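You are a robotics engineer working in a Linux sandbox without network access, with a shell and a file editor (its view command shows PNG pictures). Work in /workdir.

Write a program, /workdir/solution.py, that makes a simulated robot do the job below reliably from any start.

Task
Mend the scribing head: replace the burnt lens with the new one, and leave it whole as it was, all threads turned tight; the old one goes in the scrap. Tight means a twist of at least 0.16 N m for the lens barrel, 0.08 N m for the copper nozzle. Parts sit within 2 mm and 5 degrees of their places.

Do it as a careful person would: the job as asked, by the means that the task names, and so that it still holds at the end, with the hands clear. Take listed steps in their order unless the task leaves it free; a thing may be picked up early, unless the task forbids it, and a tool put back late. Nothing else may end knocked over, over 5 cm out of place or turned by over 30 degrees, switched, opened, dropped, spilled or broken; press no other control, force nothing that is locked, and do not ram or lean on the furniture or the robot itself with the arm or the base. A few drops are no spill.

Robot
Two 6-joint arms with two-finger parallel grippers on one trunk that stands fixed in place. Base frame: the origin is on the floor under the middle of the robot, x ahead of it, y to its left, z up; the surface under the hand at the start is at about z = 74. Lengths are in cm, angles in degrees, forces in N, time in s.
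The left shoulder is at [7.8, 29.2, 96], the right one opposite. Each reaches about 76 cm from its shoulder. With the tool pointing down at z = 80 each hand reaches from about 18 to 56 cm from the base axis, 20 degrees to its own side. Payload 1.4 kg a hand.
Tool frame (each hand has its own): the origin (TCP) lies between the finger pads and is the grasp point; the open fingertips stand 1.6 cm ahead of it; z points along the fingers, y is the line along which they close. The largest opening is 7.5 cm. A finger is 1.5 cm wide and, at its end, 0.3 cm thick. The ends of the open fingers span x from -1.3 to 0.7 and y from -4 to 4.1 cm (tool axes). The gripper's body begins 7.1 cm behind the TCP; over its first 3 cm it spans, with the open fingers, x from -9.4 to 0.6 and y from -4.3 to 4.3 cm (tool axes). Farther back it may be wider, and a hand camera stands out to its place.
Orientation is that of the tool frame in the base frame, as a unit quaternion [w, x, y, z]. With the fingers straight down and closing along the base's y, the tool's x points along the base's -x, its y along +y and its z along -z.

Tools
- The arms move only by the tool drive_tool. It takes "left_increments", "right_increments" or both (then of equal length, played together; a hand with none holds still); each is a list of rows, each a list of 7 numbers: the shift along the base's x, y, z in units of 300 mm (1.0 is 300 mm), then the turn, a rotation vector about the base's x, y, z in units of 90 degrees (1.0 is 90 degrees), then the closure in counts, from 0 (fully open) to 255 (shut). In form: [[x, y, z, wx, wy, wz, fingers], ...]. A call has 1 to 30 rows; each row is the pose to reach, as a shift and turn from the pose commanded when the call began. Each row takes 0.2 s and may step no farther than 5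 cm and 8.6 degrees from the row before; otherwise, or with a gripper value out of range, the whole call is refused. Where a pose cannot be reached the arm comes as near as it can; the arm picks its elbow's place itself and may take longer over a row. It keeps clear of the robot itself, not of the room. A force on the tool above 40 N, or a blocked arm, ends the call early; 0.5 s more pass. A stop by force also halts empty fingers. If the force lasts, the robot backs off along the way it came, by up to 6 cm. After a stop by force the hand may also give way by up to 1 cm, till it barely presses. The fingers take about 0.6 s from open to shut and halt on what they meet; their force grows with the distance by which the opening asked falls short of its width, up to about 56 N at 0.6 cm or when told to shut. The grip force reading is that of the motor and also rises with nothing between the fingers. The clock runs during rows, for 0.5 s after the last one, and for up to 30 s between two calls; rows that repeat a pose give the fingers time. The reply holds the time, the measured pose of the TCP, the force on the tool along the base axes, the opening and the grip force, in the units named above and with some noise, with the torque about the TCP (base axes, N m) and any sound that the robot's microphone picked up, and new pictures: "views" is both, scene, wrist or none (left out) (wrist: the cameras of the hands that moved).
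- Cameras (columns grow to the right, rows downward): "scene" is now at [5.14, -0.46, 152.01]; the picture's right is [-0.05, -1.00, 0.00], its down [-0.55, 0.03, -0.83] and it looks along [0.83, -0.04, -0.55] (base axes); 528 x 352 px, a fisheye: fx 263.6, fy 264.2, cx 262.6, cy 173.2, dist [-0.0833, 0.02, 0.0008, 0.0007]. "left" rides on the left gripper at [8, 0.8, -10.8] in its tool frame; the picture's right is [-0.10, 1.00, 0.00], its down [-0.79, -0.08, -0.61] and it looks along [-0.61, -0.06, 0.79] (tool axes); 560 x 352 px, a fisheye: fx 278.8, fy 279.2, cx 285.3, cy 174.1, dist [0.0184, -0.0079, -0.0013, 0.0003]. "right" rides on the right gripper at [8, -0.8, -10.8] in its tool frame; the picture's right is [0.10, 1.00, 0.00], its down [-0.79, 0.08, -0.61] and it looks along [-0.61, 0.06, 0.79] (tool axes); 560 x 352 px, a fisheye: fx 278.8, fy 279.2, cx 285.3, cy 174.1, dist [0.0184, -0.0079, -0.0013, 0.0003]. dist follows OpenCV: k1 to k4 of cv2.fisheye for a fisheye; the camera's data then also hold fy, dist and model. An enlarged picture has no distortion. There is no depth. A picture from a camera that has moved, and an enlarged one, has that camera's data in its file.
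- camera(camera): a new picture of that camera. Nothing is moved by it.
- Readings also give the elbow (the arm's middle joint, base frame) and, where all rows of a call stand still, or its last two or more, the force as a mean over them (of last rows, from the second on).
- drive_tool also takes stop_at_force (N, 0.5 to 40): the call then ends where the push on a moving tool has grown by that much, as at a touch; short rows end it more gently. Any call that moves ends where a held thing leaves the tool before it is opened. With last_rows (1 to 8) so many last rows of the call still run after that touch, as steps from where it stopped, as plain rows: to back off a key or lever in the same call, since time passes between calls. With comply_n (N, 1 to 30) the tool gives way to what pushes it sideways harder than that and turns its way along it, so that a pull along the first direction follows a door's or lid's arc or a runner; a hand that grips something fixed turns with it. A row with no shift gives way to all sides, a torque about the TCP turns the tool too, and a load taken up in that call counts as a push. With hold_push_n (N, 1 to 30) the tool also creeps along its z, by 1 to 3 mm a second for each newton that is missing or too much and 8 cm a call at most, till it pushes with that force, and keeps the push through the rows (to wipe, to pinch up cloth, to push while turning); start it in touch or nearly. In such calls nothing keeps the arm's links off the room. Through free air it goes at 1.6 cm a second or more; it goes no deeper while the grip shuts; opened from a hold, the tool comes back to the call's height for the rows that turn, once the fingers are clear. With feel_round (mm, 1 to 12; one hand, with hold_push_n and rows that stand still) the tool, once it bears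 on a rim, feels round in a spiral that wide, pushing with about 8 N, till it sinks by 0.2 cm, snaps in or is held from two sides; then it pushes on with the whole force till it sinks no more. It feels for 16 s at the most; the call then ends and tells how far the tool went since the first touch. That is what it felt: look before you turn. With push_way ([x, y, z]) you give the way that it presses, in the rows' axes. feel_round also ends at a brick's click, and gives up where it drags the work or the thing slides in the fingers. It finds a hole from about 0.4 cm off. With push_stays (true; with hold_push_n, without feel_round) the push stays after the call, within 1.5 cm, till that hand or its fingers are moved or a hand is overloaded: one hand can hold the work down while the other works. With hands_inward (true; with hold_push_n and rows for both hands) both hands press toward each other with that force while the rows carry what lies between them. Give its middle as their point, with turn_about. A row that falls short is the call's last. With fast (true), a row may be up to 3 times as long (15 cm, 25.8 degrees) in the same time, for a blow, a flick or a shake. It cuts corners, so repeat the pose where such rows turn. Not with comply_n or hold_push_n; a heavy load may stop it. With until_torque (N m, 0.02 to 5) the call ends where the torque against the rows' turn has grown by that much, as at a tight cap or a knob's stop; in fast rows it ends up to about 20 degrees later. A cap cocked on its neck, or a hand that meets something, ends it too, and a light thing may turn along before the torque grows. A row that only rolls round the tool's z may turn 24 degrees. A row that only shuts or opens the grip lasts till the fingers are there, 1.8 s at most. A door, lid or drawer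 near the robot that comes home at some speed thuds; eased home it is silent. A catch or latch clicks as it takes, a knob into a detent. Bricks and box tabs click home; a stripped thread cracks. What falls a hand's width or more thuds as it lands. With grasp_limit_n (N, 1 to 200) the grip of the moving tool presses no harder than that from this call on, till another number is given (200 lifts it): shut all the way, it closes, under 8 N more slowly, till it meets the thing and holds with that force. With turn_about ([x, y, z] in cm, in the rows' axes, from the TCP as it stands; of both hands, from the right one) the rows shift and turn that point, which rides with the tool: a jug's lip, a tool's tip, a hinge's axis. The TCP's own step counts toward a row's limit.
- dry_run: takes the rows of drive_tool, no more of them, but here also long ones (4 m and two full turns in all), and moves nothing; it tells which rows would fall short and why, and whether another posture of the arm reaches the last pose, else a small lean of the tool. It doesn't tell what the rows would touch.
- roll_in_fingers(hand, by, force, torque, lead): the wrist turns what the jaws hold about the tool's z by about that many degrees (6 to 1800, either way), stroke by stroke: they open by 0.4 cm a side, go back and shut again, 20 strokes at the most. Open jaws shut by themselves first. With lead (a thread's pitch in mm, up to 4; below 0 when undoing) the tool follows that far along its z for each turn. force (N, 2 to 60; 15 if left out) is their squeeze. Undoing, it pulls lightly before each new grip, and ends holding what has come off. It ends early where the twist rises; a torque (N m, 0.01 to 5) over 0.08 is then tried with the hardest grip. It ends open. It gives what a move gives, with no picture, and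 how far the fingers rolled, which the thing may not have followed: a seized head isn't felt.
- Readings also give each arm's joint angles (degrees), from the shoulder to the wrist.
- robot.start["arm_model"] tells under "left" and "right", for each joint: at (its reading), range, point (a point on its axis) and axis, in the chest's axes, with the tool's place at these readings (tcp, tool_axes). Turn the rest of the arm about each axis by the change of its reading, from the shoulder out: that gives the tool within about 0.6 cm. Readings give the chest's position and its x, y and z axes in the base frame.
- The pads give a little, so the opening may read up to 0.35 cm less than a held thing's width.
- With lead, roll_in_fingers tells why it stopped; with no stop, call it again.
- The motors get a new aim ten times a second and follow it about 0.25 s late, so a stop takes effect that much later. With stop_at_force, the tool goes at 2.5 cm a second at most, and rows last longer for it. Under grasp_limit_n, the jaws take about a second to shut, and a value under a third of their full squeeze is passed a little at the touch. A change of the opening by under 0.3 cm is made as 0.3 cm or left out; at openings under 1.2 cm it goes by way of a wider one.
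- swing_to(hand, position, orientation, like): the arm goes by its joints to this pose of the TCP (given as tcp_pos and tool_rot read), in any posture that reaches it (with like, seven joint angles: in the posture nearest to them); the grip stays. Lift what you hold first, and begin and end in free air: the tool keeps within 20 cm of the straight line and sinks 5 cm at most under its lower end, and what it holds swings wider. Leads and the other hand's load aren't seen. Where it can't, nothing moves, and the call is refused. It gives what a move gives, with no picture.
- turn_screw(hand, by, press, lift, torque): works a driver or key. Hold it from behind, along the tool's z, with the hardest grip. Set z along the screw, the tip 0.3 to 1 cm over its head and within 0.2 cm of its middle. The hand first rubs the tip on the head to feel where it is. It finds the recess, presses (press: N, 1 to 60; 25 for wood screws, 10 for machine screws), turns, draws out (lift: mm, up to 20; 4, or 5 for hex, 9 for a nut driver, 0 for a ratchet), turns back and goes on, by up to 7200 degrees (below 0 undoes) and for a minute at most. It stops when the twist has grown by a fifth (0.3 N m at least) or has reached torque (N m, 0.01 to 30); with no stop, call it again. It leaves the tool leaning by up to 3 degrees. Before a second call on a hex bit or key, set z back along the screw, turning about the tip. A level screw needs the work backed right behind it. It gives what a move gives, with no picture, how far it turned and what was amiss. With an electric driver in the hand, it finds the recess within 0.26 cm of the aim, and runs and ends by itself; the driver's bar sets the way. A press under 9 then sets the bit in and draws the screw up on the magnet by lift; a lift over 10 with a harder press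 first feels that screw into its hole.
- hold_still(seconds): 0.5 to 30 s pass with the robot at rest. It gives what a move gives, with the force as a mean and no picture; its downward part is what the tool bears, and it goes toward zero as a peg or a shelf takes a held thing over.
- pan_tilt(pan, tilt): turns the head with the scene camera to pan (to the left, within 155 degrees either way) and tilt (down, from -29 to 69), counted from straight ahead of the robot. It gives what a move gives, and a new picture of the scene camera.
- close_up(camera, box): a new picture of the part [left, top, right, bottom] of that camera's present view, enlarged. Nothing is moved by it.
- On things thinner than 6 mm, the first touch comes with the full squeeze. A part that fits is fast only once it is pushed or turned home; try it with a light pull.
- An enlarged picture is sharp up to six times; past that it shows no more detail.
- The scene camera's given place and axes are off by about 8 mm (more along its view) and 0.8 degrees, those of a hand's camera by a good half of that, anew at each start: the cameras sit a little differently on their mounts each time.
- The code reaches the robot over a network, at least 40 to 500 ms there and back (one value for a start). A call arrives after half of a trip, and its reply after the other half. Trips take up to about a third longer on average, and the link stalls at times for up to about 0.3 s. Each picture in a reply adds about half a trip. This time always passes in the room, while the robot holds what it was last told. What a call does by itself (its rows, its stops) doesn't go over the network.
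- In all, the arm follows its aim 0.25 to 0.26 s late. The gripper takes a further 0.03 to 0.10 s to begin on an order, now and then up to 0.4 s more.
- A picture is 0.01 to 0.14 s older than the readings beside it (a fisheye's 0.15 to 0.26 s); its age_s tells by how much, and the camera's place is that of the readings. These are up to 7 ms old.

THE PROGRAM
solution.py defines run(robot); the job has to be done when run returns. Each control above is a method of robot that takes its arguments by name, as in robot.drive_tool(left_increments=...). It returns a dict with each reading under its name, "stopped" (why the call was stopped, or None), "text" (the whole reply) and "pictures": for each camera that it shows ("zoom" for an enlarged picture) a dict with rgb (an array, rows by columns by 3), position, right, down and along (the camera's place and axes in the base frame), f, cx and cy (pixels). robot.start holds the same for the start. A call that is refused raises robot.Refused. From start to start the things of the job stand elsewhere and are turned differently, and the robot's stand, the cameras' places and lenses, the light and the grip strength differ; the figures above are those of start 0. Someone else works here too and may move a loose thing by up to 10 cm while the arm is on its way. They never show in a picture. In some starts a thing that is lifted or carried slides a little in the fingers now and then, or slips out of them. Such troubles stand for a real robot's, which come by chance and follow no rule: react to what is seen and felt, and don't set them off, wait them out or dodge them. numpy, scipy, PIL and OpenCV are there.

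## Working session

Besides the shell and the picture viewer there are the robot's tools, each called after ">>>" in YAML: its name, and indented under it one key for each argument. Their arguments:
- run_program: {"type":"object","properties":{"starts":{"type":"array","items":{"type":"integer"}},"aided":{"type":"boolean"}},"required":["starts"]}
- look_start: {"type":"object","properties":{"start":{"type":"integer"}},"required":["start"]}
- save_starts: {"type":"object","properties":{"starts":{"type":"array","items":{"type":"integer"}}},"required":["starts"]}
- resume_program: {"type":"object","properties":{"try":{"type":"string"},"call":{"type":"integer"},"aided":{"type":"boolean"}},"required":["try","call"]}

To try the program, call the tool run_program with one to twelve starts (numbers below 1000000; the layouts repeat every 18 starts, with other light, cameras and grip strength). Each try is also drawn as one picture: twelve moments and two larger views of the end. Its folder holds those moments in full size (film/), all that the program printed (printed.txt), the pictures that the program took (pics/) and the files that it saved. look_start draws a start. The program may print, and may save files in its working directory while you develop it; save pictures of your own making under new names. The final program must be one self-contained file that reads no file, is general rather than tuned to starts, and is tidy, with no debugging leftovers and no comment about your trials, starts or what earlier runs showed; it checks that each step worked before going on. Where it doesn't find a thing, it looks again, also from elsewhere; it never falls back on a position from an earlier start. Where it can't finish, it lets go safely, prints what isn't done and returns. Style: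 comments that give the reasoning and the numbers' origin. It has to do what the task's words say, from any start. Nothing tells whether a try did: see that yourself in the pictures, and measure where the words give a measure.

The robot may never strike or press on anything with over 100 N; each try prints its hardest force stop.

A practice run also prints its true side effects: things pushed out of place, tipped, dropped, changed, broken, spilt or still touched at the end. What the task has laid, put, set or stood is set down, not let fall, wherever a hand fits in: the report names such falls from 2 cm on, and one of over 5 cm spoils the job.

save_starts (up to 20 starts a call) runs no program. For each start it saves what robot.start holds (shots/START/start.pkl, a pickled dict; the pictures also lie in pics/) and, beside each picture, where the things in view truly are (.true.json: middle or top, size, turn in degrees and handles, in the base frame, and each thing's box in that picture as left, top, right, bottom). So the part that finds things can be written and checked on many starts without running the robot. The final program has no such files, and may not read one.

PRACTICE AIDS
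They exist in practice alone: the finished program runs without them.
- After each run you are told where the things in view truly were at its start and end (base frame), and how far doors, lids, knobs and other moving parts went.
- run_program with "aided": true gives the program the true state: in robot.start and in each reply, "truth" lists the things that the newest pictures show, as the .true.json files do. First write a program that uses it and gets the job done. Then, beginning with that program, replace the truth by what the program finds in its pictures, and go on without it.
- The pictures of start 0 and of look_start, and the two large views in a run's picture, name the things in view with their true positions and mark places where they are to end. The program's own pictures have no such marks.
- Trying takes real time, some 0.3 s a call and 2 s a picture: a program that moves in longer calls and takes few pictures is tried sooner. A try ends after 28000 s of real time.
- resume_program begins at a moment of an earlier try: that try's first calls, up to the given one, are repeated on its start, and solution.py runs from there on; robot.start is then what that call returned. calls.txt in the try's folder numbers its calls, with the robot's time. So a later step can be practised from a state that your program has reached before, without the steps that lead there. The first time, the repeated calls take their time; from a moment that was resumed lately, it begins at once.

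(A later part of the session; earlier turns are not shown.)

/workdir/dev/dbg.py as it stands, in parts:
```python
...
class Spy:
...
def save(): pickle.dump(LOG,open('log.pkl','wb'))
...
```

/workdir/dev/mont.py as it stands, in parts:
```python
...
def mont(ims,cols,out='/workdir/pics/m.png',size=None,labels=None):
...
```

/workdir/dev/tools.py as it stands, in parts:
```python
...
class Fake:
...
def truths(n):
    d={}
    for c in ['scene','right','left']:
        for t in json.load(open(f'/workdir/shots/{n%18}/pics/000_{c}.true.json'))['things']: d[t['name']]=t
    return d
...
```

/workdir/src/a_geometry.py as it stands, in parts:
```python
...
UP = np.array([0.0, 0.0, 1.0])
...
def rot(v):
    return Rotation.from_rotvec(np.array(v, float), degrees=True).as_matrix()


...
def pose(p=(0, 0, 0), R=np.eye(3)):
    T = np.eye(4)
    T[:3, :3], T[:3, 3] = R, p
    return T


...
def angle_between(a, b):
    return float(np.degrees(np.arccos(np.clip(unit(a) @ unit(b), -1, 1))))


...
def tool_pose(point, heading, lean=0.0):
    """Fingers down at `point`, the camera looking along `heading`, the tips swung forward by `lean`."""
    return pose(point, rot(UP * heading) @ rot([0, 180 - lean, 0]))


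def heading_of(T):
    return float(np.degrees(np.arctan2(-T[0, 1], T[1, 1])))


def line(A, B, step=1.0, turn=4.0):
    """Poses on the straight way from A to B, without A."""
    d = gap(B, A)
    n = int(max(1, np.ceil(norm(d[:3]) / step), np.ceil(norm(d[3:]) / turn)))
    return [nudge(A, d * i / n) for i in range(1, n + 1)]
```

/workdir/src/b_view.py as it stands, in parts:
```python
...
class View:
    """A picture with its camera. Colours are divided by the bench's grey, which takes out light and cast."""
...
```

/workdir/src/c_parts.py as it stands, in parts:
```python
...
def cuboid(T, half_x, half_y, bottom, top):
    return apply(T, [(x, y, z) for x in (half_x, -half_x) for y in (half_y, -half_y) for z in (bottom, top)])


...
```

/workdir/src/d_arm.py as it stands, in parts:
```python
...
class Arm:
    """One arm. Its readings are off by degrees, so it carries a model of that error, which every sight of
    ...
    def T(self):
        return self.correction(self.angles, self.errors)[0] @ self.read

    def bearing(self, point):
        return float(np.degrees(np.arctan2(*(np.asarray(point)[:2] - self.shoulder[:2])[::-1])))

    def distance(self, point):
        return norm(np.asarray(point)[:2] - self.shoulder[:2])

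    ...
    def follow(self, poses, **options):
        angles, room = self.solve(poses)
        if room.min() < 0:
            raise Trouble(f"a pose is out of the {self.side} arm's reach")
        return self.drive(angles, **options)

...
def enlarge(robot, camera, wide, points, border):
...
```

```bash
cd /workdir; cat dev/mk.sh dev/dbg.py dev/tools.py dev/mont.py; echo ------; cat dev/e4.py; echo -----; cat dev/e6.py; echo ------; cat dev/e7.py; echo -----; cat dev/e8.py
```

```text
#!/bin/bash
# usage: mk.sh experiment.py
cd /workdir; cat src/[a-y]_*.py dev/dbg.py "$@" > solution.py; python3 -c "import ast;ast.parse(open('/workdir/solution.py').read())"
# ---- development only
import pickle, time
np.set_printoptions(suppress=True, linewidth=200, precision=2)
LOG=[]
class Spy:
    def __init__(s, robot, run=None, upto=0):
        import glob
        s._old=pickle.load(open(glob.glob(f'/workdir/runs/{run:03d}_*/log.pkl')[0],'rb'))[:upto+1] if run else []
        s._r=robot; s.start=s._old[0][2] if run else robot.start; s.Refused=robot.Refused; s.last=s.start; s.truth={}
        s._note('start',{},s.start)
    def _note(s,n,k,r):
        LOG.append((n,k,r)); s.last=r
        for t in r.get('truth',[]) or []: s.truth[t['name']]=t
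    def __getattr__(s,n):
        f=getattr(s._r,n)
        def call(**k):
            if len(LOG)<len(s._old):
                assert s._old[len(LOG)][0]==n,(len(LOG),n,s._old[len(LOG)][0])
                r=s._old[len(LOG)][2]
            else: r=f(**k)
            s._note(n,k,r); return r
        return call
def save(): pickle.dump(LOG,open('log.pkl','wb'))
def show(arm,tag=''):
    r=arm.reply
    extra=[l for l in r['text'].split('\n') if l and not l.startswith(('left','right','chest','head pan','clock'))]
    print(f"[{len(LOG)-1}] {tag} t {r['clock']} T {arm.T[:3,3]} hd {heading_of(arm.T):.1f} lag {gap(arm.read,arm.command)} F {arm.force} M {arm.moment} open {arm.opening} g {r[arm.side+'_grip_force']} stop {r['stopped']} {extra or ''}")
def tr(robot,*names):
    for k,t in robot.truth.items():
        if any(n in k for n in names) and 'centre' in t: print('     TRUE',k,t['centre'],t['size'],'yaw',t['yaw'],'tilt',t['tilt'],t['foot_top_z'])
import sys,pickle,glob,json
sys.path.insert(0,'/workdir/dev')
from mont import mont
for _f in sorted(glob.glob('/workdir/src/[a-y]_*.py')): exec(compile(open(_f).read(),_f,'exec'))
np.set_printoptions(suppress=True,linewidth=170,precision=2)
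class Fake:
    def __init__(s,start): s.start=start
def draw(view,edges=None,solids=(),im=None,gamma=0.8):
    if im is None: im=(255*np.clip(view.image/1.9,0,1)**gamma).astype(np.uint8).copy()
    for so in solids: cv2.polylines(im,[cv2.convexHull(np.clip(view.pix(so),-3000,3000).astype(np.int32))],True,(255,255,0),1)
    if edges is not None and len(edges):
        uv,n,off,found=find_edges(view,edges,2.5)
        for u,o,f in zip(uv,off,found): cv2.circle(im,tuple(np.round(u).astype(int)),1,(0,255,0) if f and abs(o)<1.5 else (255,0,255),-1)
    return im
def truths(n):
    d={}
    for c in ['scene','right','left']:
        for t in json.load(open(f'/workdir/shots/{n%18}/pics/000_{c}.true.json'))['things']: d[t['name']]=t
    return d
def replay(run):
    L=pickle.load(open(glob.glob(f'/workdir/runs/{run:03d}_*/log.pkl')[0],'rb')); return L
import sys
from PIL import Image, ImageDraw
def mont(ims,cols,out='/workdir/pics/m.png',size=None,labels=None):
    import numpy as np
    ims=[Image.open(i) if isinstance(i,str) else (Image.fromarray(i) if isinstance(i,np.ndarray) else i) for i in ims]
    if size: ims=[i.resize((size,int(i.height*size/i.width)),Image.LANCZOS) for i in ims]
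    w=max(i.width for i in ims);h=max(i.height for i in ims)
    W=Image.new('RGB',(w*cols,h*((len(ims)+cols-1)//cols)))
    for k,i in enumerate(ims):
        W.paste(i,((k%cols)*w,(k//cols)*h))
        if labels: ImageDraw.Draw(W).text(((k%cols)*w+3,(k//cols)*h+3),str(labels[k]),fill=(255,255,0))
    W.save(out)
if __name__=='__main__':
    fs=sys.argv[3:]
    mont(fs,int(sys.argv[1]),size=int(sys.argv[2]) or None,labels=[f.split('/')[-1][:-4] for f in fs])
------
def head_points(H): return np.vstack([cuboid(H,4.4,3.4,0,1),cylinder(H,1.5,12,14.6)])
def see_head(arm,H,stand,first=False):
    v=arm.look(head_points(H),10)
    if first:
        B=search(v,lambda v,T:base_outline(v,T,barrel_solids(T@spin(0,BARREL_FOOT))),[H@spin(a) for a in range(-8,9,4)],3.0)
        N=search(v,nozzle_outline,[H@spin(0,BARREL_FOOT)],3.0)
        ax=apply(N,[0,0,9])-B[:3,3]; G=pose(B[:3,3],rot(np.degrees(np.cross(UP,unit(ax))))@B[:3,:3])
    else: G=search(v,head_outline,[H@spin(a) for a in (-6,0,6)],1.5)
    f=refine(v,head_outline,G,[2,2,2,5,5,5],0.4)
    pre=gap(f.T,H)
    T=arm.learn(v,f,stand) if f.share>0.6 else H
    print('   head',round(f.share,2),'pred',pre,'now',T[:3,3],round(yaw_of(T),1),'tilt',round(angle_between(T[:3,2],UP),2))
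    return standing(T[:2,3],yaw_of(T))
def run(robot):
    robot=Spy(robot,7,46)
    try: main(robot)
    finally: save()
def main(robot):
    global line
    line0=line; line=lambda A,B,s=1.0,t=4.0: line0(A,B,*((4.0,8.0) if s==4.8 else (s,t)))
    robot.pan_tilt(pan=-20,tilt=62)
    t=robot.truth['scribing head']; H=standing(t['centre'],t['yaw'])
    arm=Arm(robot,'right'); b=arm.bearing(H[:3,3])
    arm.move(tool_pose(H[:3,3]+[0,0,20],b),2.5); show(arm)
    print(arm.find_fingers(),arm.mount_error)
    H=see_head(arm,H,0,True)
    for d,z in((70,19),(-70,19),(-70,17)):
        arm.move(tool_pose(H[:3,3]+[0,0,z],b+d),2.5); show(arm); H=see_head(arm,H,0)
    print(arm.errors)
    arm.move(tool_pose(H[:3,3]+[0,0,9],b-70),1.0); show(arm); H=see_head(arm,H,0)
    for k in range(3):
        P=H[:3,3]+[0,0,9]
        arm.move(tool_pose(P,b-70),1.0); arm.squeeze(40); show(arm,'grip')
        for j in range(4):
            arm.move(tool_pose(P,b-70+35*(j+1))); show(arm,'turn')
        arm.open_to(7.5); show(arm,'open'); H=see_head(arm,H,k+1); tr(robot,'barrel','head')
        arm.move(tool_pose(H[:3,3]+[0,0,9],b-70)); H=see_head(arm,H,k+1)

    print('---- live'); line=line0
    def refind(H,stand):
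        v=arm.look(head_points(H),10)
        o=lambda v,T:base_outline(v,T,barrel_solids(T@spin(0,BARREL_FOOT)))
        f=refine(v,o,search(v,o,[H@spin(a) for a in range(-40,41,5)],1.0),[1,1,.2,.5,.5,5],.3)
        print('   base',round(f.share,2),gap(f.T,H),yaw_of(f.T)); return standing(f.T[:2,3],yaw_of(f.T))
    H=refind(H,5)
    def torq(tag):
        T,P,A=arm.chain(arm.angles); J=np.c_[np.cross(A[0],T[0,:3,3]-P[0])/100,A[0]]
        d=gap(arm.command,arm.read); dq=np.linalg.solve(J.T,np.r_[d[:3]/100,np.radians(d[3:])])
        show(arm,tag); print('      dq',np.degrees(dq),'tau',-J@np.r_[arm.force,arm.moment])
    P=H[:3,3]+[0,0,9.5]
    def arc_(a0,a1,step): return [tool_pose(P,b+a) for a in np.linspace(a0,a1,int(np.ceil(abs(a1-a0)/step))+1)[1:]]
    arm.move(tool_pose(P,b-70)); arm.follow(arc_(-70,-100,8)); arm.squeeze(40); torq('grip')
    for F in (8,16): arm.follow([tool_pose(P,b-100)],push=F,rest=4); torq(F)
    arm.follow(arc_(-100,0,8),push=16,rest=4); torq('16 at 0')
    arm.follow([tool_pose(P,b)],push=0,rest=4); torq('0 at 0')
    arm.follow(arc_(0,105,15),push=2,fast=True); torq('end')
    for k in range(4):
        arm.open_to(6.2); tr(robot,'barrel','head')
        arm.follow(arc_(105,-100,20),fast=True); torq('back'); arm.squeeze(30)
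        arm.follow(arc_(-100,105,15),push=2,fast=True); torq('end')
        arm.look(head_points(H),10); tr(robot,'barrel','head')
    arm.move(tool_pose(P+[0,0,1],b+105),0.5); torq('lift'); arm.look(head_points(H),10); tr(robot,'barrel','head')
    if robot.truth['scribing head']['foot_top_z'][0]>74.15: return
    arm.move(tool_pose(P+[0,0,4.5],b+105),0.4); torq('lift'); arm.look(head_points(H),10); tr(robot,'')
    arm.move(tool_pose(P+[0,0,8.5],b+105),0.4); torq('lift'); arm.look(head_points(H),10); tr(robot,'')
-----
def run(robot):
    robot=Spy(robot)
    try: main(robot)
    finally: save()
def oldarm(robot):
    L=pickle.load(open('/workdir/runs/007_start2/log.pkl','rb'))
    st=robot.start; robot.start=L[0][2]
    arm=Arm(robot,'right'); arm.take(st); arm.command=arm.read
    arm.mount_error=np.array([0.58,-0.28,-0.98])
    arm.errors=np.array([0,-0.93,0.86,-3.17,0.26,4.11,-0.21,0.01,-0.06,-0.03,0.01,-0.04,0,0.01,0.03,0.09,-0.25,0,-0.45,0.5,0.01])
    return arm
ALL=('lens','ring','head','window')

def grip_pose(P,hd,lean): return tool_pose(P,hd,lean)@pose([0.0,0,-1.0])
def see_pile(arm,T,S,reach=1.5,extra=None):
    v=arm.look(cylinder(T,1.8+reach*.6,0,1.4*len(S)+.4),6)
    o=lambda v,T:pile_outline(v,T,S)
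    g=refine(v,o,search(v,o,[T],reach),[1,1,.15,1,1,.01],.2,T)
    print('    pile',S,gap(g.T,T),round(g.share,2),np.sqrt(np.diag(g.doubt)) if g.share else ''); return g.T
def see_base(arm,H,top):
    v=arm.look(cuboid(H,4.4,3.4,0,top*.7),6)
    o=lambda v,T:base_outline(v,T,[cylinder(T,1.8,4.2,top)])
    f=refine(v,o,search(v,o,[H],1.0),[1,1,1,2,2,3],.3); print('    base',gap(f.T,H),round(f.share,2)); return f.T
def lev(T): return pose(T[:3,3])
def main(robot):
    arm=oldarm(robot); arm.closure=255
    T=arm.T; H=standing([40.7,-15.5],-71); b=arm.bearing(H[:3,3])
    arm.move(lifted(T,3.2),0.8)
    arm.move(tool_pose([31,-24,90],b+90),3,); arm.move(tool_pose([31,-24,79.3],b+90),3)
    arm.move(tool_pose([31,-24,78.3],b+90),.5); arm.open_to(6.0); arm.move(tool_pose([31,-24,88],b+90),3)
    S=['white','red','blue']; hd=b-40
    arm.move(grip_pose(H[:3,3]+[0,0,13],hd,15),3); H=see_base(arm,H,10.8)
    W=lev(see_pile(arm,lev(H)@spin(0,SEAT+PITCH),S))
    arm.move(grip_pose(W[:3,3]+[0,0,1.25],hd,15),1.5); show(arm); W=see_pile(arm,W,S,.5)
    arm.move(grip_pose(W[:3,3]+[0,0,1.25],hd,15),1.5); arm.squeeze(15); show(arm); W=see_pile(arm,W,S,.5); tr(robot,*ALL)
    hold=inv(arm.T)@W
    arm.move(lifted(arm.T,2.5),.5); show(arm); W=see_pile(arm,arm.T@hold,S,.5); see_base(arm,H,9); tr(robot,*ALL)
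    arm.move(grip_pose([31,-7,83],hd,15),2); arm.move(grip_pose([31,-7,76.5],hd,15),2); W=see_pile(arm,arm.T@hold,S,.5)
    arm.move(grip_pose([31,-7,75.25],hd,15),.4); show(arm); arm.open_to(5.5); see_pile(arm,pose([31,-7,74]),S,.5); tr(robot,*ALL)
    arm.move(grip_pose([31,-7,83],hd,15),3); see_pile(arm,pose([31,-7,74]),S,.5)
    S=['brass']; hd=b-30
    arm.move(grip_pose(H[:3,3]+[0,0,9.5],hd,15),3); H=see_base(arm,H,6.6); W=lev(see_pile(arm,lev(H)@spin(0,SEAT),S,.3))
    arm.move(grip_pose(lev(H)[:3,3]+[0,0,SEAT+1.25],hd,15),1.5); arm.squeeze(15); show(arm); hold=inv(arm.T)@lev(H)@spin(0,SEAT)
    arm.move(lifted(arm.T,2.5),.5); see_pile(arm,arm.T@hold,S,.5); see_base(arm,H,5.2); tr(robot,*ALL)
    arm.move(grip_pose([42,1,82],b+20,15),3); arm.look(cuboid(pose([43,2,74]),7,7,0,2)); arm.move(grip_pose([42,1,76.7],b+20,15),2)
    arm.move(grip_pose([42,1,75.65],b+20,15),.4); arm.open_to(5.5); arm.move(grip_pose([42,1,80],b+20,15),3); see_pile(arm,pose([42,1,74.4]),S,.5); tr(robot,*ALL)
    arm.move(grip_pose([42,-5,85],b,15),3); arm.move(grip_pose(H[:3,3]+[0,0,8],b,15),3);  H=see_base(arm,H,5.2); arm.look(cylinder(H,2,4,5.5),3)
    arm.move(grip_pose(H[:3,3]+[0,0,14],b,15),3); arm.move(grip_pose([39,-33,88],-70,15),3); arm.move(grip_pose([37.4,-33.2,79],-70,15),3)
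    W=lev(see_pile(arm,pose([37.4,-33.2,74]),S,2)); W[2,3]=74
    arm.move(grip_pose(W[:3,3]+[0,0,1.25],-70,15),1.5); W=see_pile(arm,W,S,.5); arm.squeeze(15); show(arm); hold=inv(arm.T)@W
    arm.move(grip_pose([39,-33,88],-70,15),3); see_pile(arm,arm.T@hold,S,.5);  arm.move(grip_pose(H[:3,3]+[0,0,14],b-30,15),3)
    arm.move(grip_pose(H[:3,3]+[0,0,8.5],b-30,15),3); see_pile(arm,arm.T@hold,S,.5); see_base(arm,H,5.2); tr(robot,*ALL)
------
def run(robot):
    robot=Spy(robot)
    try: main(robot)
    finally: save()
def oldarm(robot):
    L=pickle.load(open('/workdir/runs/007_start2/log.pkl','rb'))
    st=robot.start; robot.start=L[0][2]
    arm=Arm(robot,'right'); arm.take(st); arm.command=arm.read
    arm.mount_error=np.array([0.58,-0.28,-0.98])
    arm.errors=np.array([0,-0.93,0.86,-3.17,0.26,4.11,-0.21,0.01,-0.06,-0.03,0.01,-0.04,0,0.01,0.03,0.09,-0.25,0,-0.45,0.5,0.01])
    return arm
ALL=('lens','ring','head','window')

def grip_pose(P,hd,lean): return tool_pose(P,hd,lean)@pose([0.0,0,-1.0])
def see_pile(arm,T,S,reach=1.5,extra=None):
    v=arm.look(cylinder(T,1.8+reach*.6,0,1.4*len(S)+.4),6)
    o=lambda v,T:pile_outline(v,T,S)
    g=refine(v,o,search(v,o,[T],reach),[1,1,.15,1,1,.01],.2,T)
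    print('    pile',S,gap(g.T,T),round(g.share,2),np.sqrt(np.diag(g.doubt)) if g.share else ''); return g.T
def see_base(arm,H,top):
    v=arm.look(cuboid(H,4.4,3.4,0,top*.7),6)
    o=lambda v,T:base_outline(v,T,[cylinder(T,1.8,4.2,top)])
    f=refine(v,o,search(v,o,[H],1.0),[1,1,1,2,2,3],.3); print('    base',gap(f.T,H),round(f.share,2)); return f.T
def lev(T): return pose(T[:3,3])

def main(robot):
    arm=oldarm(robot); arm.closure=255
    H=standing([40.7,-15.5],-71); b=arm.bearing(H[:3,3])
    def torq(tag):
        T,P,A=arm.chain(arm.angles); J=np.c_[np.cross(A[0],T[0,:3,3]-P[0])/100,A[0]]
        d=gap(arm.command,arm.read); dq=np.linalg.solve(J.T,np.r_[d[:3]/100,np.radians(d[3:])])
        show(arm,tag); print('      dq',np.degrees(dq),'tau',-J@np.r_[arm.force,arm.moment])
    def sync():
        x,y,z,w=Rotation.from_matrix(arm.read[:3,:3]).as_quat(); arm.command=arm.read
        arm.take(robot.swing_to(hand='right',position=[float(v) for v in arm.read[:3,3]],orientation=[float(v) for v in (w,x,y,z)])); show(arm,'swing')
    try: sync()
    except robot.Refused as e: print(e)
    def peek(): arm.look(cuboid(H,4.4,3.4,0,12)); tr(robot,'barrel','head','nozzle')
    P=np.array([40.7,-15.45,83.0])
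    arm.move(tool_pose(P+[0,0,.6],b+105),.4); show(arm); peek()
    arm.move(tool_pose(P-[0,0,.2],b+105),.2,rest=3); show(arm)
    def arc_(a0,a1,step,dz=0,lean=0): return [grip_pose(P+[0,0,dz-1],b+a,lean) for a in np.linspace(a0,a1,int(np.ceil(abs(a1-a0)/step))+1)[1:]]
    arm.follow(arc_(105,-100,15,-.2),fast=True); show(arm,'cw'); peek()
    arm.open_to(6.2); P[2]=83.6
    for k in range(6):
        arm.follow(arc_(-100,100,20,0,15),fast=True); arm.squeeze(30); show(arm,'grip')
        st=arm.follow(arc_(100,-100,15,-.2,15),fast=True,**({'until_torque':0.12} if k>1 else {})); show(arm,'cw'); peek()
        if st or abs(robot.truth['scribing head']['yaw']+71)>15: break
        arm.open_to(6.2)
    arm.open_to(6.2); show(arm); a=wrap(heading_of(arm.T)-b)
    H=see_base(arm,standing(H[:2,3],robot.truth['scribing head']['yaw']),14); P[:2]=H[:2,3]
    arm.follow(arc_(a,30,20,0,15),fast=True); arm.squeeze(56); torq('grip')
    a=30
    for dz in (-.7,-1.4,-2.2):
        arm.follow([grip_pose(P+[0,0,dz-1],b+a,15)],rest=3); torq(f'press {dz}')
        for j in range(3):
            arm.follow(arc_(a,a-3,1,dz,15),rest=2); a-=3; torq(f'turn {a}')
        peek(); a+=3
    arm.follow([grip_pose(P+[0,0,-1],b+a,15)],rest=2); arm.open_to(6.2); peek()
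-----
def run(robot):
    robot=Spy(robot)
    try: main(robot)
    finally: save()
def main(robot):
    for side,s in (('left',1),('right',-1)):
        arm=Arm(robot,side); T=arm.T
        goal=tool_pose([*(arm.shoulder+24*rot(UP*20*s)[:,0])[:2],101],20*s)
        up=lifted(T,101-T[2,3])
        st=arm.follow(line(T,up,4)+line(up,goal,4,8)); show(arm,side)
    wide=View(robot.pan_tilt(pan=0,tilt=62)['pictures']['scene'])
    for y in (27,-27): enlarge(robot,'scene',wide,cuboid(pose([45,y,74]),28,28,0,0),0)
```

```bash
cd /workdir; ls runs/013_start18 runs/013_start18/pics; cat > dev/s1.py <<'E'
from tools import *
ims=[]
for n in (18,22,24,27):
    L=pickle.load(open(f'/workdir/runs/013_start{n}/log.pkl','rb'))
    for name,k,r in L[1:]:
        for c,p in r.get('pictures',{}).items():
            print(n,name,k if name!='drive_tool' else '',c,p['rgb'].shape,p['f']); ims.append(p['rgb'])
mont(ims,3,size=600)
E
cd dev; python3 s1.py
```

```text
runs/013_start18:
calls.txt
film
film.png
log.pkl
pics
printed.txt
solution.py

runs/013_start18/pics:
000_left.json
000_left.png
000_right.json
000_right.png
000_scene.json
000_scene.png
004_scene.json
004_scene.png
005_zoom.json
005_zoom.png
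006_zoom.json
006_zoom.png
18 pan_tilt {'pan': 0, 'tilt': 62} scene (352, 528, 3) 263.6
18 close_up {'camera': 'scene', 'box': [99, 92, 266, 258]} zoom (528, 528, 3) 657.8
18 close_up {'camera': 'scene', 'box': [258, 92, 425, 258]} zoom (528, 528, 3) 660.9
22 pan_tilt {'pan': 0, 'tilt': 62} scene (352, 528, 3) 263.6
22 close_up {'camera': 'scene', 'box': [99, 91, 266, 258]} zoom (528, 528, 3) 657.8
22 close_up {'camera': 'scene', 'box': [259, 91, 425, 258]} zoom (528, 528, 3) 660.1
24 pan_tilt {'pan': 0, 'tilt': 62} scene (352, 528, 3) 263.6
24 close_up {'camera': 'scene', 'box': [99, 92, 266, 258]} zoom (528, 528, 3) 657.8
24 close_up {'camera': 'scene', 'box': [259, 92, 425, 258]} zoom (528, 528, 3) 664.0
27 pan_tilt {'pan': 0, 'tilt': 62} scene (352, 528, 3) 263.6
27 close_up {'camera': 'scene', 'box': [99, 92, 266, 258]} zoom (528, 528, 3) 657.8
27 close_up {'camera': 'scene', 'box': [259, 92, 425, 258]} zoom (528, 528, 3) 664.0
```

View /workdir/pics/m.png

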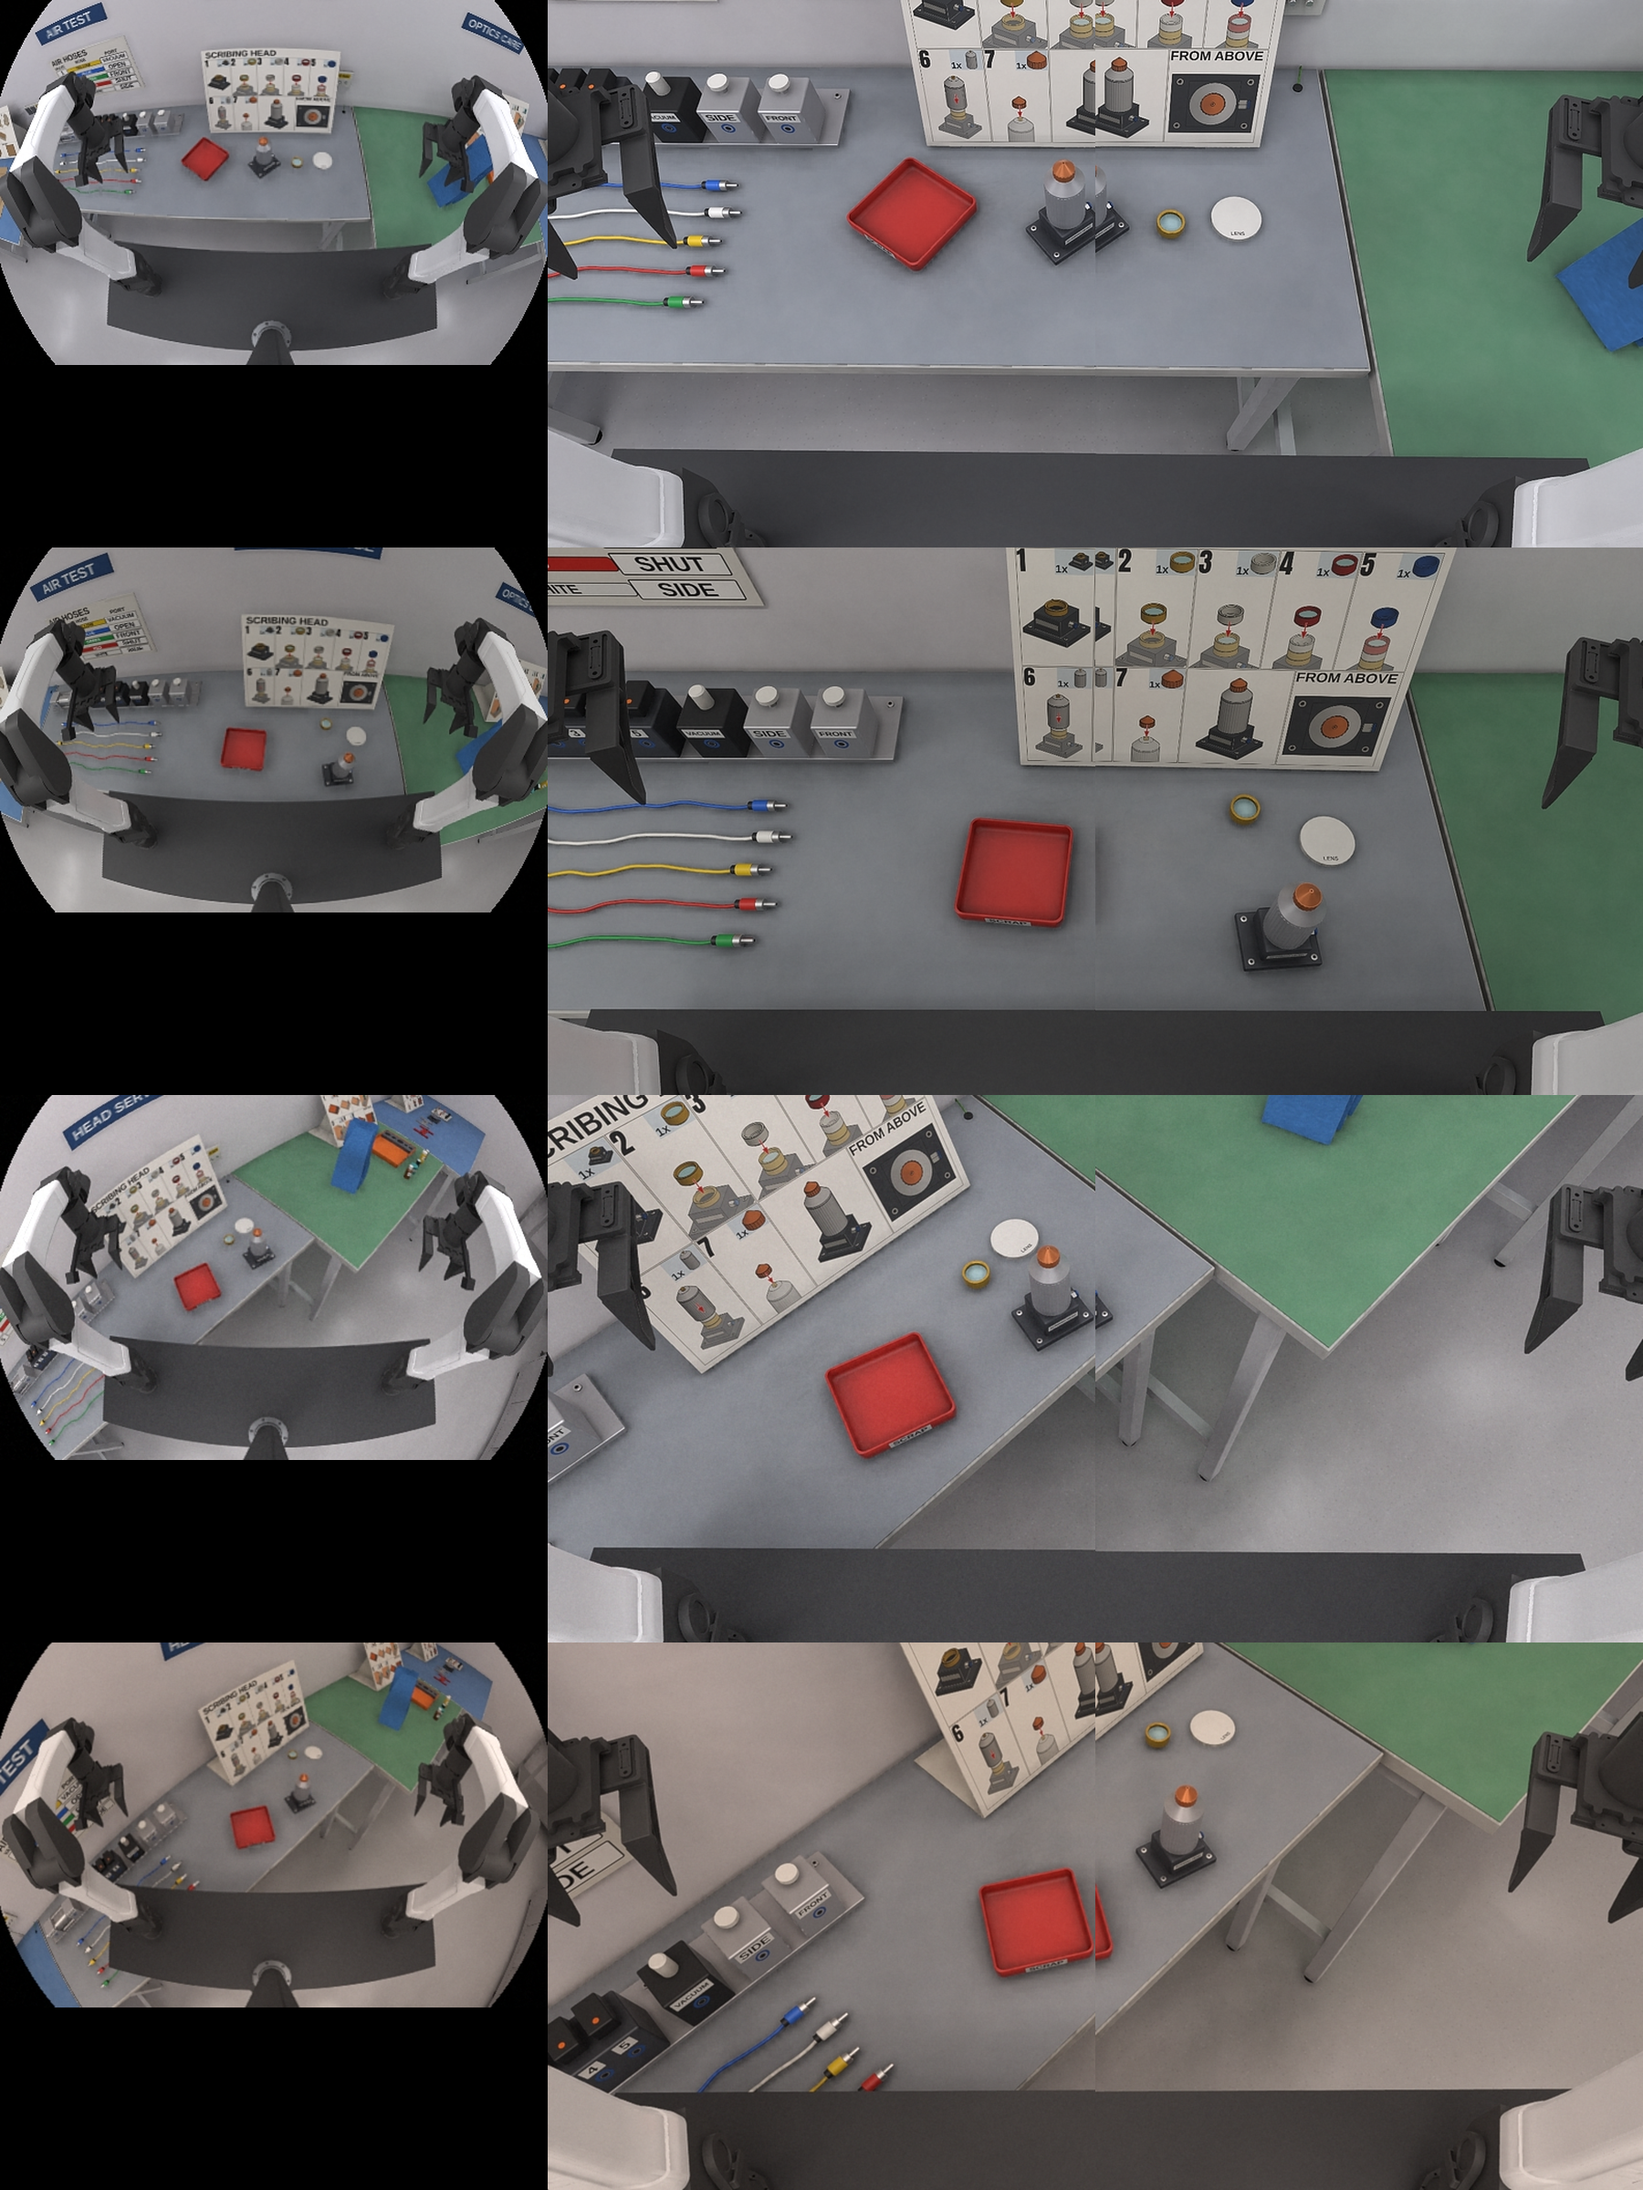

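```bash
cd /workdir/dev; cat > s2.py <<'E'
from tools import *
for n in range(18):
    s=pickle.load(open(f'/workdir/shots/{n}/start.pkl','rb'))
    t=truths(n)
    out=[]
    for side in ('left','right'):
        a=Arm(Fake(s),side); T=a.T
        out.append(f"{T[:3,3]} hd {heading_of(T):.0f} tilt {angle_between(T[:3,2],-UP):.0f} d {a.distance(T[:3,3]):.0f} b {a.bearing(T[:3,3]):.0f}")
    lf=t.get('leaflet',{})
    print(n,' | '.join(out),'leaflet',lf.get('centre'),lf.get('yaw'))
print(a.limits,a.points,a.axes)
E
python3 s2.py
```

```text
0 [ 27.97  18.16 101.19] hd -0 tilt 0 d 25 b -28 | [ 26.65  -6.06 101.21] hd 0 tilt 0 d 32 b 49 leaflet [67.0, 1.0, 88.3] -90.0
1 [ 25.49  10.09 101.18] hd -0 tilt 0 d 28 b -46 | [ 28.07 -18.05 101.21] hd 0 tilt 0 d 25 b 28 leaflet [61.4, -0.3, 88.3] -88.0
2 [ 30.76  29.91 101.2 ] hd -0 tilt 0 d 25 b -0 | [ 29.85 -25.73 101.21] hd 0 tilt 0 d 24 b 10 leaflet [60.5, -12.2, 88.3] -94.0
3 [ 26.56   6.47 101.22] hd -0 tilt 0 d 31 b -49 | [ 29.14 -16.43 101.2 ] hd 0 tilt 0 d 27 b 30 leaflet [66.3, -14.3, 88.3] -91.0
4 [ 30.71  29.93 101.2 ] hd -0 tilt 0 d 25 b -0 | [ 25.92 -29.73 101.19] hd 0 tilt 0 d 20 b 1 leaflet [55.8, -13.0, 88.3] -91.0
5 [ 29.25  38.18 101.21] hd -0 tilt 0 d 25 b 19 | [ 39.89 -30.09  88.42] hd 0 tilt 0 d 34 b -0 leaflet [51.5, 27.9, 88.3] -45.0
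6 [ 32.49  22.62 101.2 ] hd -0 tilt 0 d 27 b -16 | [ 26.64  -6.27 101.19] hd 0 tilt 0 d 31 b 49 leaflet [59.2, 35.5, 88.3] -45.0
7 [ 31.32  24.01 101.23] hd -0 tilt 0 d 26 b -13 | [ 39.92 -30.04  88.42] hd 0 tilt 0 d 34 b -0 leaflet [46.3, 33.0, 88.3] -44.0
8 [ 26.5    6.66 101.21] hd -0 tilt 0 d 31 b -49 | [ 28.85 -16.78 101.22] hd 0 tilt 0 d 26 b 30 leaflet None None
9 [ 26.66   5.91 101.23] hd -0 tilt 0 d 32 b -49 | [ 28.92 -16.8  101.19] hd 0 tilt 0 d 26 b 30 leaflet None None
10 [ 26.07   7.99 101.23] hd -0 tilt 0 d 30 b -48 | [ 30.88 -12.85 101.23] hd 0 tilt 0 d 30 b 35 leaflet [54.4, -5.1, 88.3] -88.0
11 [ 30.78  30.06 101.22] hd -0 tilt 0 d 25 b 0 | [ 33.18 -30.31 101.22] hd 0 tilt 0 d 27 b -1 leaflet [56.5, -14.3, 88.3] -89.0
12 [ 26.24   7.86 101.2 ] hd -0 tilt 0 d 30 b -48 | [ 28.9  -16.73 101.19] hd 0 tilt 0 d 26 b 30 leaflet [65.9, -0.8, 88.3] -91.0
13 [ 31.74  23.6  101.22] hd -0 tilt 0 d 27 b -14 | [ 27.86  -2.13 101.14] hd 0 tilt 3 d 35 b 52 leaflet [56.2, -0.8, 88.3] -92.0
14 [ 30.75  29.94 101.21] hd -0 tilt 0 d 25 b -0 | [ 27.16 -28.7  101.2 ] hd 0 tilt 0 d 21 b 4 leaflet [61.1, -15.1, 88.3] -89.0
15 [ 25.81   9.11 101.2 ] hd -0 tilt 0 d 29 b -46 | [ 29.34 -15.86 101.21] hd 0 tilt 0 d 27 b 31 leaflet None None
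16 [ 30.74  30.06 101.22] hd -0 tilt 0 d 25 b 0 | [ 32.24 -22.72 101.22] hd 0 tilt 0 d 27 b 15 leaflet [55.0, 0.6, 88.3] -89.0
17 [ 27.22   2.73 101.16] hd -0 tilt 0 d 35 b -52 | [ 29.9  -25.75 101.18] hd 0 tilt 0 d 24 b 10 leaflet [66.2, -9.1, 88.3] -92.0
[[-148.  173.]
 [ -88.  118.]
 [   2.  175.]
 [ -88.   88.]
 [   2.  178.]
 [-118.  118.]] [[  6.   -30.    91.92]
 [  7.98 -29.7   96.01]
 [  9.5  -29.48 122.36]
 [ 34.29 -25.81 125.25]
 [ 38.21 -25.23 117.85]
 [ 34.3  -25.8  114.32]] [[ 0.    0.    1.  ]
 [-0.15  0.99  0.  ]
 [-0.15  0.99  0.  ]
 [-0.15  0.99  0.  ]
 [-0.99 -0.15 -0.  ]
 [ 0.    0.   -1.  ]]
```

```bash
cd /workdir; cat > dev/e8.py <<'E'
def run(robot):
    robot=Spy(robot)
    try: main(robot)
    finally: save()
def main(robot):
    for side,s in (('left',1),('right',-1)):
        arm=Arm(robot,side); T=arm.T
        goal=tool_pose([*(arm.shoulder+24*rot(UP*20*s)[:,0])[:2],101],20*s)
        st=arm.follow(line(T,goal,4,8))
    wide=View(robot.pan_tilt(pan=0,tilt=62)['pictures']['scene'])
    for y in (27,-27): enlarge(robot,'scene',wide,cuboid(pose([45,y,74]),28,28,0,0),0)
E
dev/mk.sh dev/e8.py
```

```text
(no output)
```

>>> run_program:
  starts: [23,30,31,32,33,34,35]
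  aided: true

```text
start 23: the program ran to its end; ended at 6 s after 5 calls; force stops 0; side effects: none; picture: runs/014_start23/film.png
truly, at the start (base frame, cm): scribing head middle [29.6, 8.6, 76.6], turned -17.0 degrees; lens middle [32.1, 23.0, 74.9], turned -17.0 degrees; lens barrel middle [29.6, 8.6, 82.7], turned -17.0 degrees; copper nozzle middle [29.6, 8.6, 87.5], turned -17.0 degrees; scrap top [22.0, 39.6, 74.4], turned 131.0 degrees; scrap tray middle [22.0, 39.6, 75.1], turned -49.0 degrees; leaflet middle [51.5, 27.9, 88.3], turned -45.0 degrees; lens coaster middle [45.6, 8.8, 74.3], turned -45.0 degrees; white hose plug middle [1.4, 53.4, 74.7], turned -135.0 degrees; blue hose plug middle [3.3, 57.4, 74.7], turned -135.0 degrees; yellow hose plug middle [-2.6, 51.5, 74.7], turned -135.0 degrees
truly, at the end (base frame, cm): scribing head middle [29.6, 8.6, 76.6], turned -17.0 degrees; lens middle [32.1, 23.0, 74.9], turned -17.0 degrees; lens barrel middle [29.6, 8.6, 82.7], turned -17.0 degrees; copper nozzle middle [29.6, 8.6, 87.5], turned -17.0 degrees; scrap top [22.0, 39.6, 74.4], turned 131.0 degrees; scrap tray middle [22.0, 39.6, 75.1], turned -49.0 degrees; leaflet middle [51.5, 27.9, 88.3], turned -45.0 degrees; white hose plug middle [1.4, 53.4, 74.7], turned -135.0 degrees; blue hose plug middle [3.3, 57.4, 74.7], turned -135.0 degrees; yellow hose plug middle [-2.6, 51.5, 74.7], turned -135.0 degrees; lens coaster middle [45.6, 8.8, 74.3], turned -45.0 degrees

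start 30: the program ran to its end; ended at 7 s after 5 calls; force stops 0; side effects: none; picture: runs/014_start30/film.png
truly, at the start (base frame, cm): scribing head middle [45.1, -10.0, 76.6], turned -49.0 degrees; lens middle [53.4, 10.2, 74.9], turned 139.0 degrees; lens barrel middle [45.1, -10.0, 82.7], turned -49.0 degrees; copper nozzle middle [45.1, -10.0, 87.5], turned -49.0 degrees; scrap top [41.2, 12.0, 74.4], turned 95.0 degrees; scrap tray middle [41.2, 12.0, 75.1], turned -85.0 degrees; lens coaster middle [48.5, -21.0, 74.3], turned -90.0 degrees; leaflet middle [65.9, -0.9, 88.3], turned -91.0 degrees
truly, at the end (base frame, cm): scribing head middle [45.1, -10.0, 76.6], turned -49.0 degrees; lens middle [53.4, 10.2, 74.9], turned 139.0 degrees; lens barrel middle [45.1, -10.0, 82.7], turned -49.0 degrees; copper nozzle middle [45.1, -10.0, 87.5], turned -49.0 degrees; scrap top [41.2, 12.0, 74.4], turned 95.0 degrees; green hose plug middle [36.1, 43.3, 74.7], turned -180.0 degrees; red hose plug middle [40.3, 41.8, 74.7], turned -180.0 degrees; yellow hose plug middle [44.5, 43.3, 74.7], turned -180.0 degrees; white hose plug middle [48.7, 41.8, 74.7], turned -180.0 degrees; blue hose plug middle [52.9, 43.3, 74.7], turned -180.0 degrees; lens coaster middle [48.5, -21.0, 74.3], turned -90.0 degrees; scrap tray middle [41.2, 12.0, 75.1], turned -85.0 degrees

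start 31: the program ran to its end; ended at 6 s after 5 calls; force stops 0; side effects: none; picture: runs/014_start31/film.png
truly, at the start (base frame, cm): scribing head middle [38.0, 7.0, 76.6], turned -39.0 degrees; lens middle [24.9, 1.4, 74.9], turned -162.0 degrees; lens barrel middle [38.0, 7.0, 82.7], turned -39.0 degrees; copper nozzle middle [38.0, 7.0, 87.5], turned -39.0 degrees; scrap top [39.4, 24.2, 74.4], turned 85.0 degrees; scrap tray middle [39.4, 24.2, 75.1], turned -95.0 degrees; lens coaster middle [38.5, -16.0, 74.3], turned -90.0 degrees; leaflet middle [56.2, -0.8, 88.3], turned -92.0 degrees; red hose plug middle [30.3, 46.8, 74.7], turned -180.0 degrees; white hose plug middle [38.7, 46.8, 74.7], turned -180.0 degrees; yellow hose plug middle [34.5, 48.3, 74.7], turned -180.0 degrees; green hose plug middle [26.1, 48.3, 74.7], turned -180.0 degrees; blue hose plug middle [42.9, 48.3, 74.7], turned -180.0 degrees
truly, at the end (base frame, cm): scribing head middle [38.0, 7.0, 76.6], turned -39.0 degrees; lens middle [24.9, 1.4, 74.9], turned -162.0 degrees; lens barrel middle [38.0, 7.0, 82.7], turned -39.0 degrees; copper nozzle middle [38.0, 7.0, 87.5], turned -39.0 degrees; scrap top [39.4, 24.2, 74.4], turned 85.0 degrees; red hose plug middle [30.3, 46.8, 74.7], turned -180.0 degrees; green hose plug middle [26.1, 48.3, 74.7], turned -180.0 degrees; yellow hose plug middle [34.5, 48.3, 74.7], turned -180.0 degrees; white hose plug middle [38.7, 46.8, 74.7], turned -180.0 degrees; scrap tray middle [39.4, 24.2, 75.1], turned -95.0 degrees; blue hose plug middle [42.9, 48.3, 74.7], turned -180.0 degrees; lens coaster middle [38.5, -16.0, 74.3], turned -90.0 degrees

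start 32: the program ran to its end; ended at 4 s after 5 calls; force stops 0; side effects: none; picture: runs/014_start32/film.png
truly, at the start (base frame, cm): scribing head middle [36.8, -19.8, 76.6], turned -87.0 degrees; lens middle [48.7, -11.0, 74.9], turned 36.0 degrees; lens barrel middle [36.8, -19.8, 82.7], turned -87.0 degrees; copper nozzle middle [36.8, -19.8, 87.5], turned -87.0 degrees; scrap top [38.3, 7.7, 74.4], turned 87.0 degrees; green hose plug middle [31.1, 33.3, 74.7], turned -180.0 degrees; red hose plug middle [35.3, 31.8, 74.7], turned -180.0 degrees; yellow hose plug middle [39.5, 33.3, 74.7], turned -180.0 degrees; white hose plug middle [43.7, 31.8, 74.7], turned -180.0 degrees; lens coaster middle [43.5, -31.0, 74.3], turned -90.0 degrees; blue hose plug middle [47.9, 33.3, 74.7], turned -180.0 degrees; scrap tray middle [38.3, 7.7, 75.1], turned -93.0 degrees; leaflet middle [61.1, -15.1, 88.3], turned -89.0 degrees
truly, at the end (base frame, cm): scribing head middle [36.8, -19.8, 76.6], turned -87.0 degrees; lens middle [48.7, -11.0, 74.9], turned 36.0 degrees; lens barrel middle [36.8, -19.8, 82.7], turned -87.0 degrees; copper nozzle middle [36.8, -19.8, 87.5], turned -87.0 degrees; scrap top [38.3, 7.7, 74.4], turned 87.0 degrees; green hose plug middle [31.1, 33.3, 74.7], turned -180.0 degrees; red hose plug middle [35.3, 31.8, 74.7], turned -180.0 degrees; yellow hose plug middle [39.5, 33.3, 74.7], turned -180.0 degrees; white hose plug middle [43.7, 31.8, 74.7], turned -180.0 degrees; lens coaster middle [43.5, -31.0, 74.3], turned -90.0 degrees; blue hose plug middle [47.9, 33.3, 74.7], turned -180.0 degrees; scrap tray middle [38.3, 7.7, 75.1], turned -93.0 degrees; leaflet middle [61.1, -15.1, 88.3], turned -89.0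 degrees

start 33: the program ran to its end; ended at 6 s after 5 calls; force stops 0; side effects: none; picture: runs/014_start33/film.png
truly, at the start (base frame, cm): scribing head middle [43.0, -10.2, 76.6], turned -94.0 degrees; lens middle [51.0, -4.2, 74.9], turned 161.0 degrees; lens barrel middle [43.0, -10.2, 82.7], turned -94.0 degrees; copper nozzle middle [43.0, -10.2, 87.5], turned -94.0 degrees; scrap top [49.7, 13.8, 74.4], turned 91.0 degrees; scrap tray middle [49.7, 13.8, 75.1], turned -89.0 degrees; lens coaster middle [53.5, -26.0, 74.3], turned -90.0 degrees; green hose plug middle [41.1, 38.3, 74.7], turned -180.0 degrees; red hose plug middle [45.3, 36.8, 74.7], turned -180.0 degrees
truly, at the end (base frame, cm): scribing head middle [43.0, -10.2, 76.6], turned -94.0 degrees; lens middle [51.0, -4.2, 74.9], turned 161.0 degrees; lens barrel middle [43.0, -10.2, 82.7], turned -94.0 degrees; copper nozzle middle [43.0, -10.2, 87.5], turned -94.0 degrees; scrap top [49.7, 13.8, 74.4], turned 91.0 degrees; green hose plug middle [41.1, 38.3, 74.7], turned -180.0 degrees; red hose plug middle [45.3, 36.8, 74.7], turned -180.0 degrees; yellow hose plug middle [49.5, 38.3, 74.7], turned -180.0 degrees; white hose plug middle [53.7, 36.8, 74.7], turned -180.0 degrees; lens coaster middle [53.5, -26.0, 74.3], turned -90.0 degrees; blue hose plug middle [57.9, 38.3, 74.7], turned -180.0 degrees; scrap tray middle [49.7, 13.8, 75.1], turned -89.0 degrees

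start 34: the program ran to its end; ended at 5 s after 5 calls; force stops 0; side effects: none; picture: runs/014_start34/film.png
truly, at the start (base frame, cm): scribing head middle [31.0, -11.5, 76.6], turned -19.0 degrees; lens middle [30.7, -22.6, 74.9], turned -145.0 degrees; lens barrel middle [31.0, -11.5, 82.7], turned -19.0 degrees; copper nozzle middle [31.0, -11.5, 87.5], turned -19.0 degrees; scrap top [32.3, 6.4, 74.4], turned -143.0 degrees; red hose plug middle [30.3, 41.8, 74.7], turned -180.0 degrees; lens coaster middle [38.5, -21.0, 74.3], turned -90.0 degrees; yellow hose plug middle [34.5, 43.3, 74.7], turned -180.0 degrees; green hose plug middle [26.1, 43.3, 74.7], turned -180.0 degrees; white hose plug middle [38.7, 41.8, 74.7], turned -180.0 degrees; blue hose plug middle [42.9, 43.3, 74.7], turned -180.0 degrees; scrap tray middle [32.3, 6.4, 75.1], turned 37.0 degrees; leaflet middle [55.0, 0.6, 88.3], turned -89.0 degrees
truly, at the end (base frame, cm): scribing head middle [31.0, -11.5, 76.6], turned -19.0 degrees; lens middle [30.7, -22.6, 74.9], turned -145.0 degrees; lens barrel middle [31.0, -11.5, 82.7], turned -19.0 degrees; copper nozzle middle [31.0, -11.5, 87.5], turned -19.0 degrees; scrap top [32.3, 6.4, 74.4], turned -143.0 degrees; red hose plug middle [30.3, 41.8, 74.7], turned -180.0 degrees; green hose plug middle [26.1, 43.3, 74.7], turned -180.0 degrees; yellow hose plug middle [34.5, 43.3, 74.7], turned -180.0 degrees; white hose plug middle [38.7, 41.8, 74.7], turned -180.0 degrees; blue hose plug middle [42.9, 43.3, 74.7], turned -180.0 degrees; lens coaster middle [38.5, -21.0, 74.3], turned -90.0 degrees; scrap tray middle [32.3, 6.4, 75.1], turned 37.0 degrees

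start 35: the program ran to its end; ended at 6 s after 5 calls; force stops 0; side effects: none; picture: runs/014_start35/film.png
truly, at the start (base frame, cm): scribing head middle [40.5, -20.9, 76.6], turned -79.0 degrees; lens middle [47.5, -5.4, 74.9], turned -73.0 degrees; lens barrel middle [40.5, -20.9, 82.7], turned -79.0 degrees; copper nozzle middle [40.5, -20.9, 87.5], turned -79.0 degrees; scrap top [41.4, 6.1, 74.4], turned 107.0 degrees; green hose plug middle [36.1, 33.3, 74.7], turned -180.0 degrees; red hose plug middle [40.3, 31.8, 74.7], turned -180.0 degrees; yellow hose plug middle [44.5, 33.3, 74.7], turned -180.0 degrees; white hose plug middle [48.7, 31.8, 74.7], turned -180.0 degrees; blue hose plug middle [52.9, 33.3, 74.7], turned -180.0 degrees; lens coaster middle [48.5, -31.0, 74.3], turned -90.0 degrees; scrap tray middle [41.4, 6.1, 75.1], turned -73.0 degrees
truly, at the end (base frame, cm): scribing head middle [40.5, -20.9, 76.6], turned -79.0 degrees; lens middle [47.5, -5.4, 74.9], turned -73.0 degrees; lens barrel middle [40.5, -20.9, 82.7], turned -79.0 degrees; copper nozzle middle [40.5, -20.9, 87.5], turned -79.0 degrees; scrap top [41.4, 6.1, 74.4], turned 107.0 degrees; green hose plug middle [36.1, 33.3, 74.7], turned -180.0 degrees; red hose plug middle [40.3, 31.8, 74.7], turned -180.0 degrees; yellow hose plug middle [44.5, 33.3, 74.7], turned -180.0 degrees; white hose plug middle [48.7, 31.8, 74.7], turned -180.0 degrees; lens coaster middle [48.5, -31.0, 74.3], turned -90.0 degrees; blue hose plug middle [52.9, 33.3, 74.7], turned -180.0 degrees; scrap tray middle [41.4, 6.1, 75.1], turned -73.0 degrees
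```

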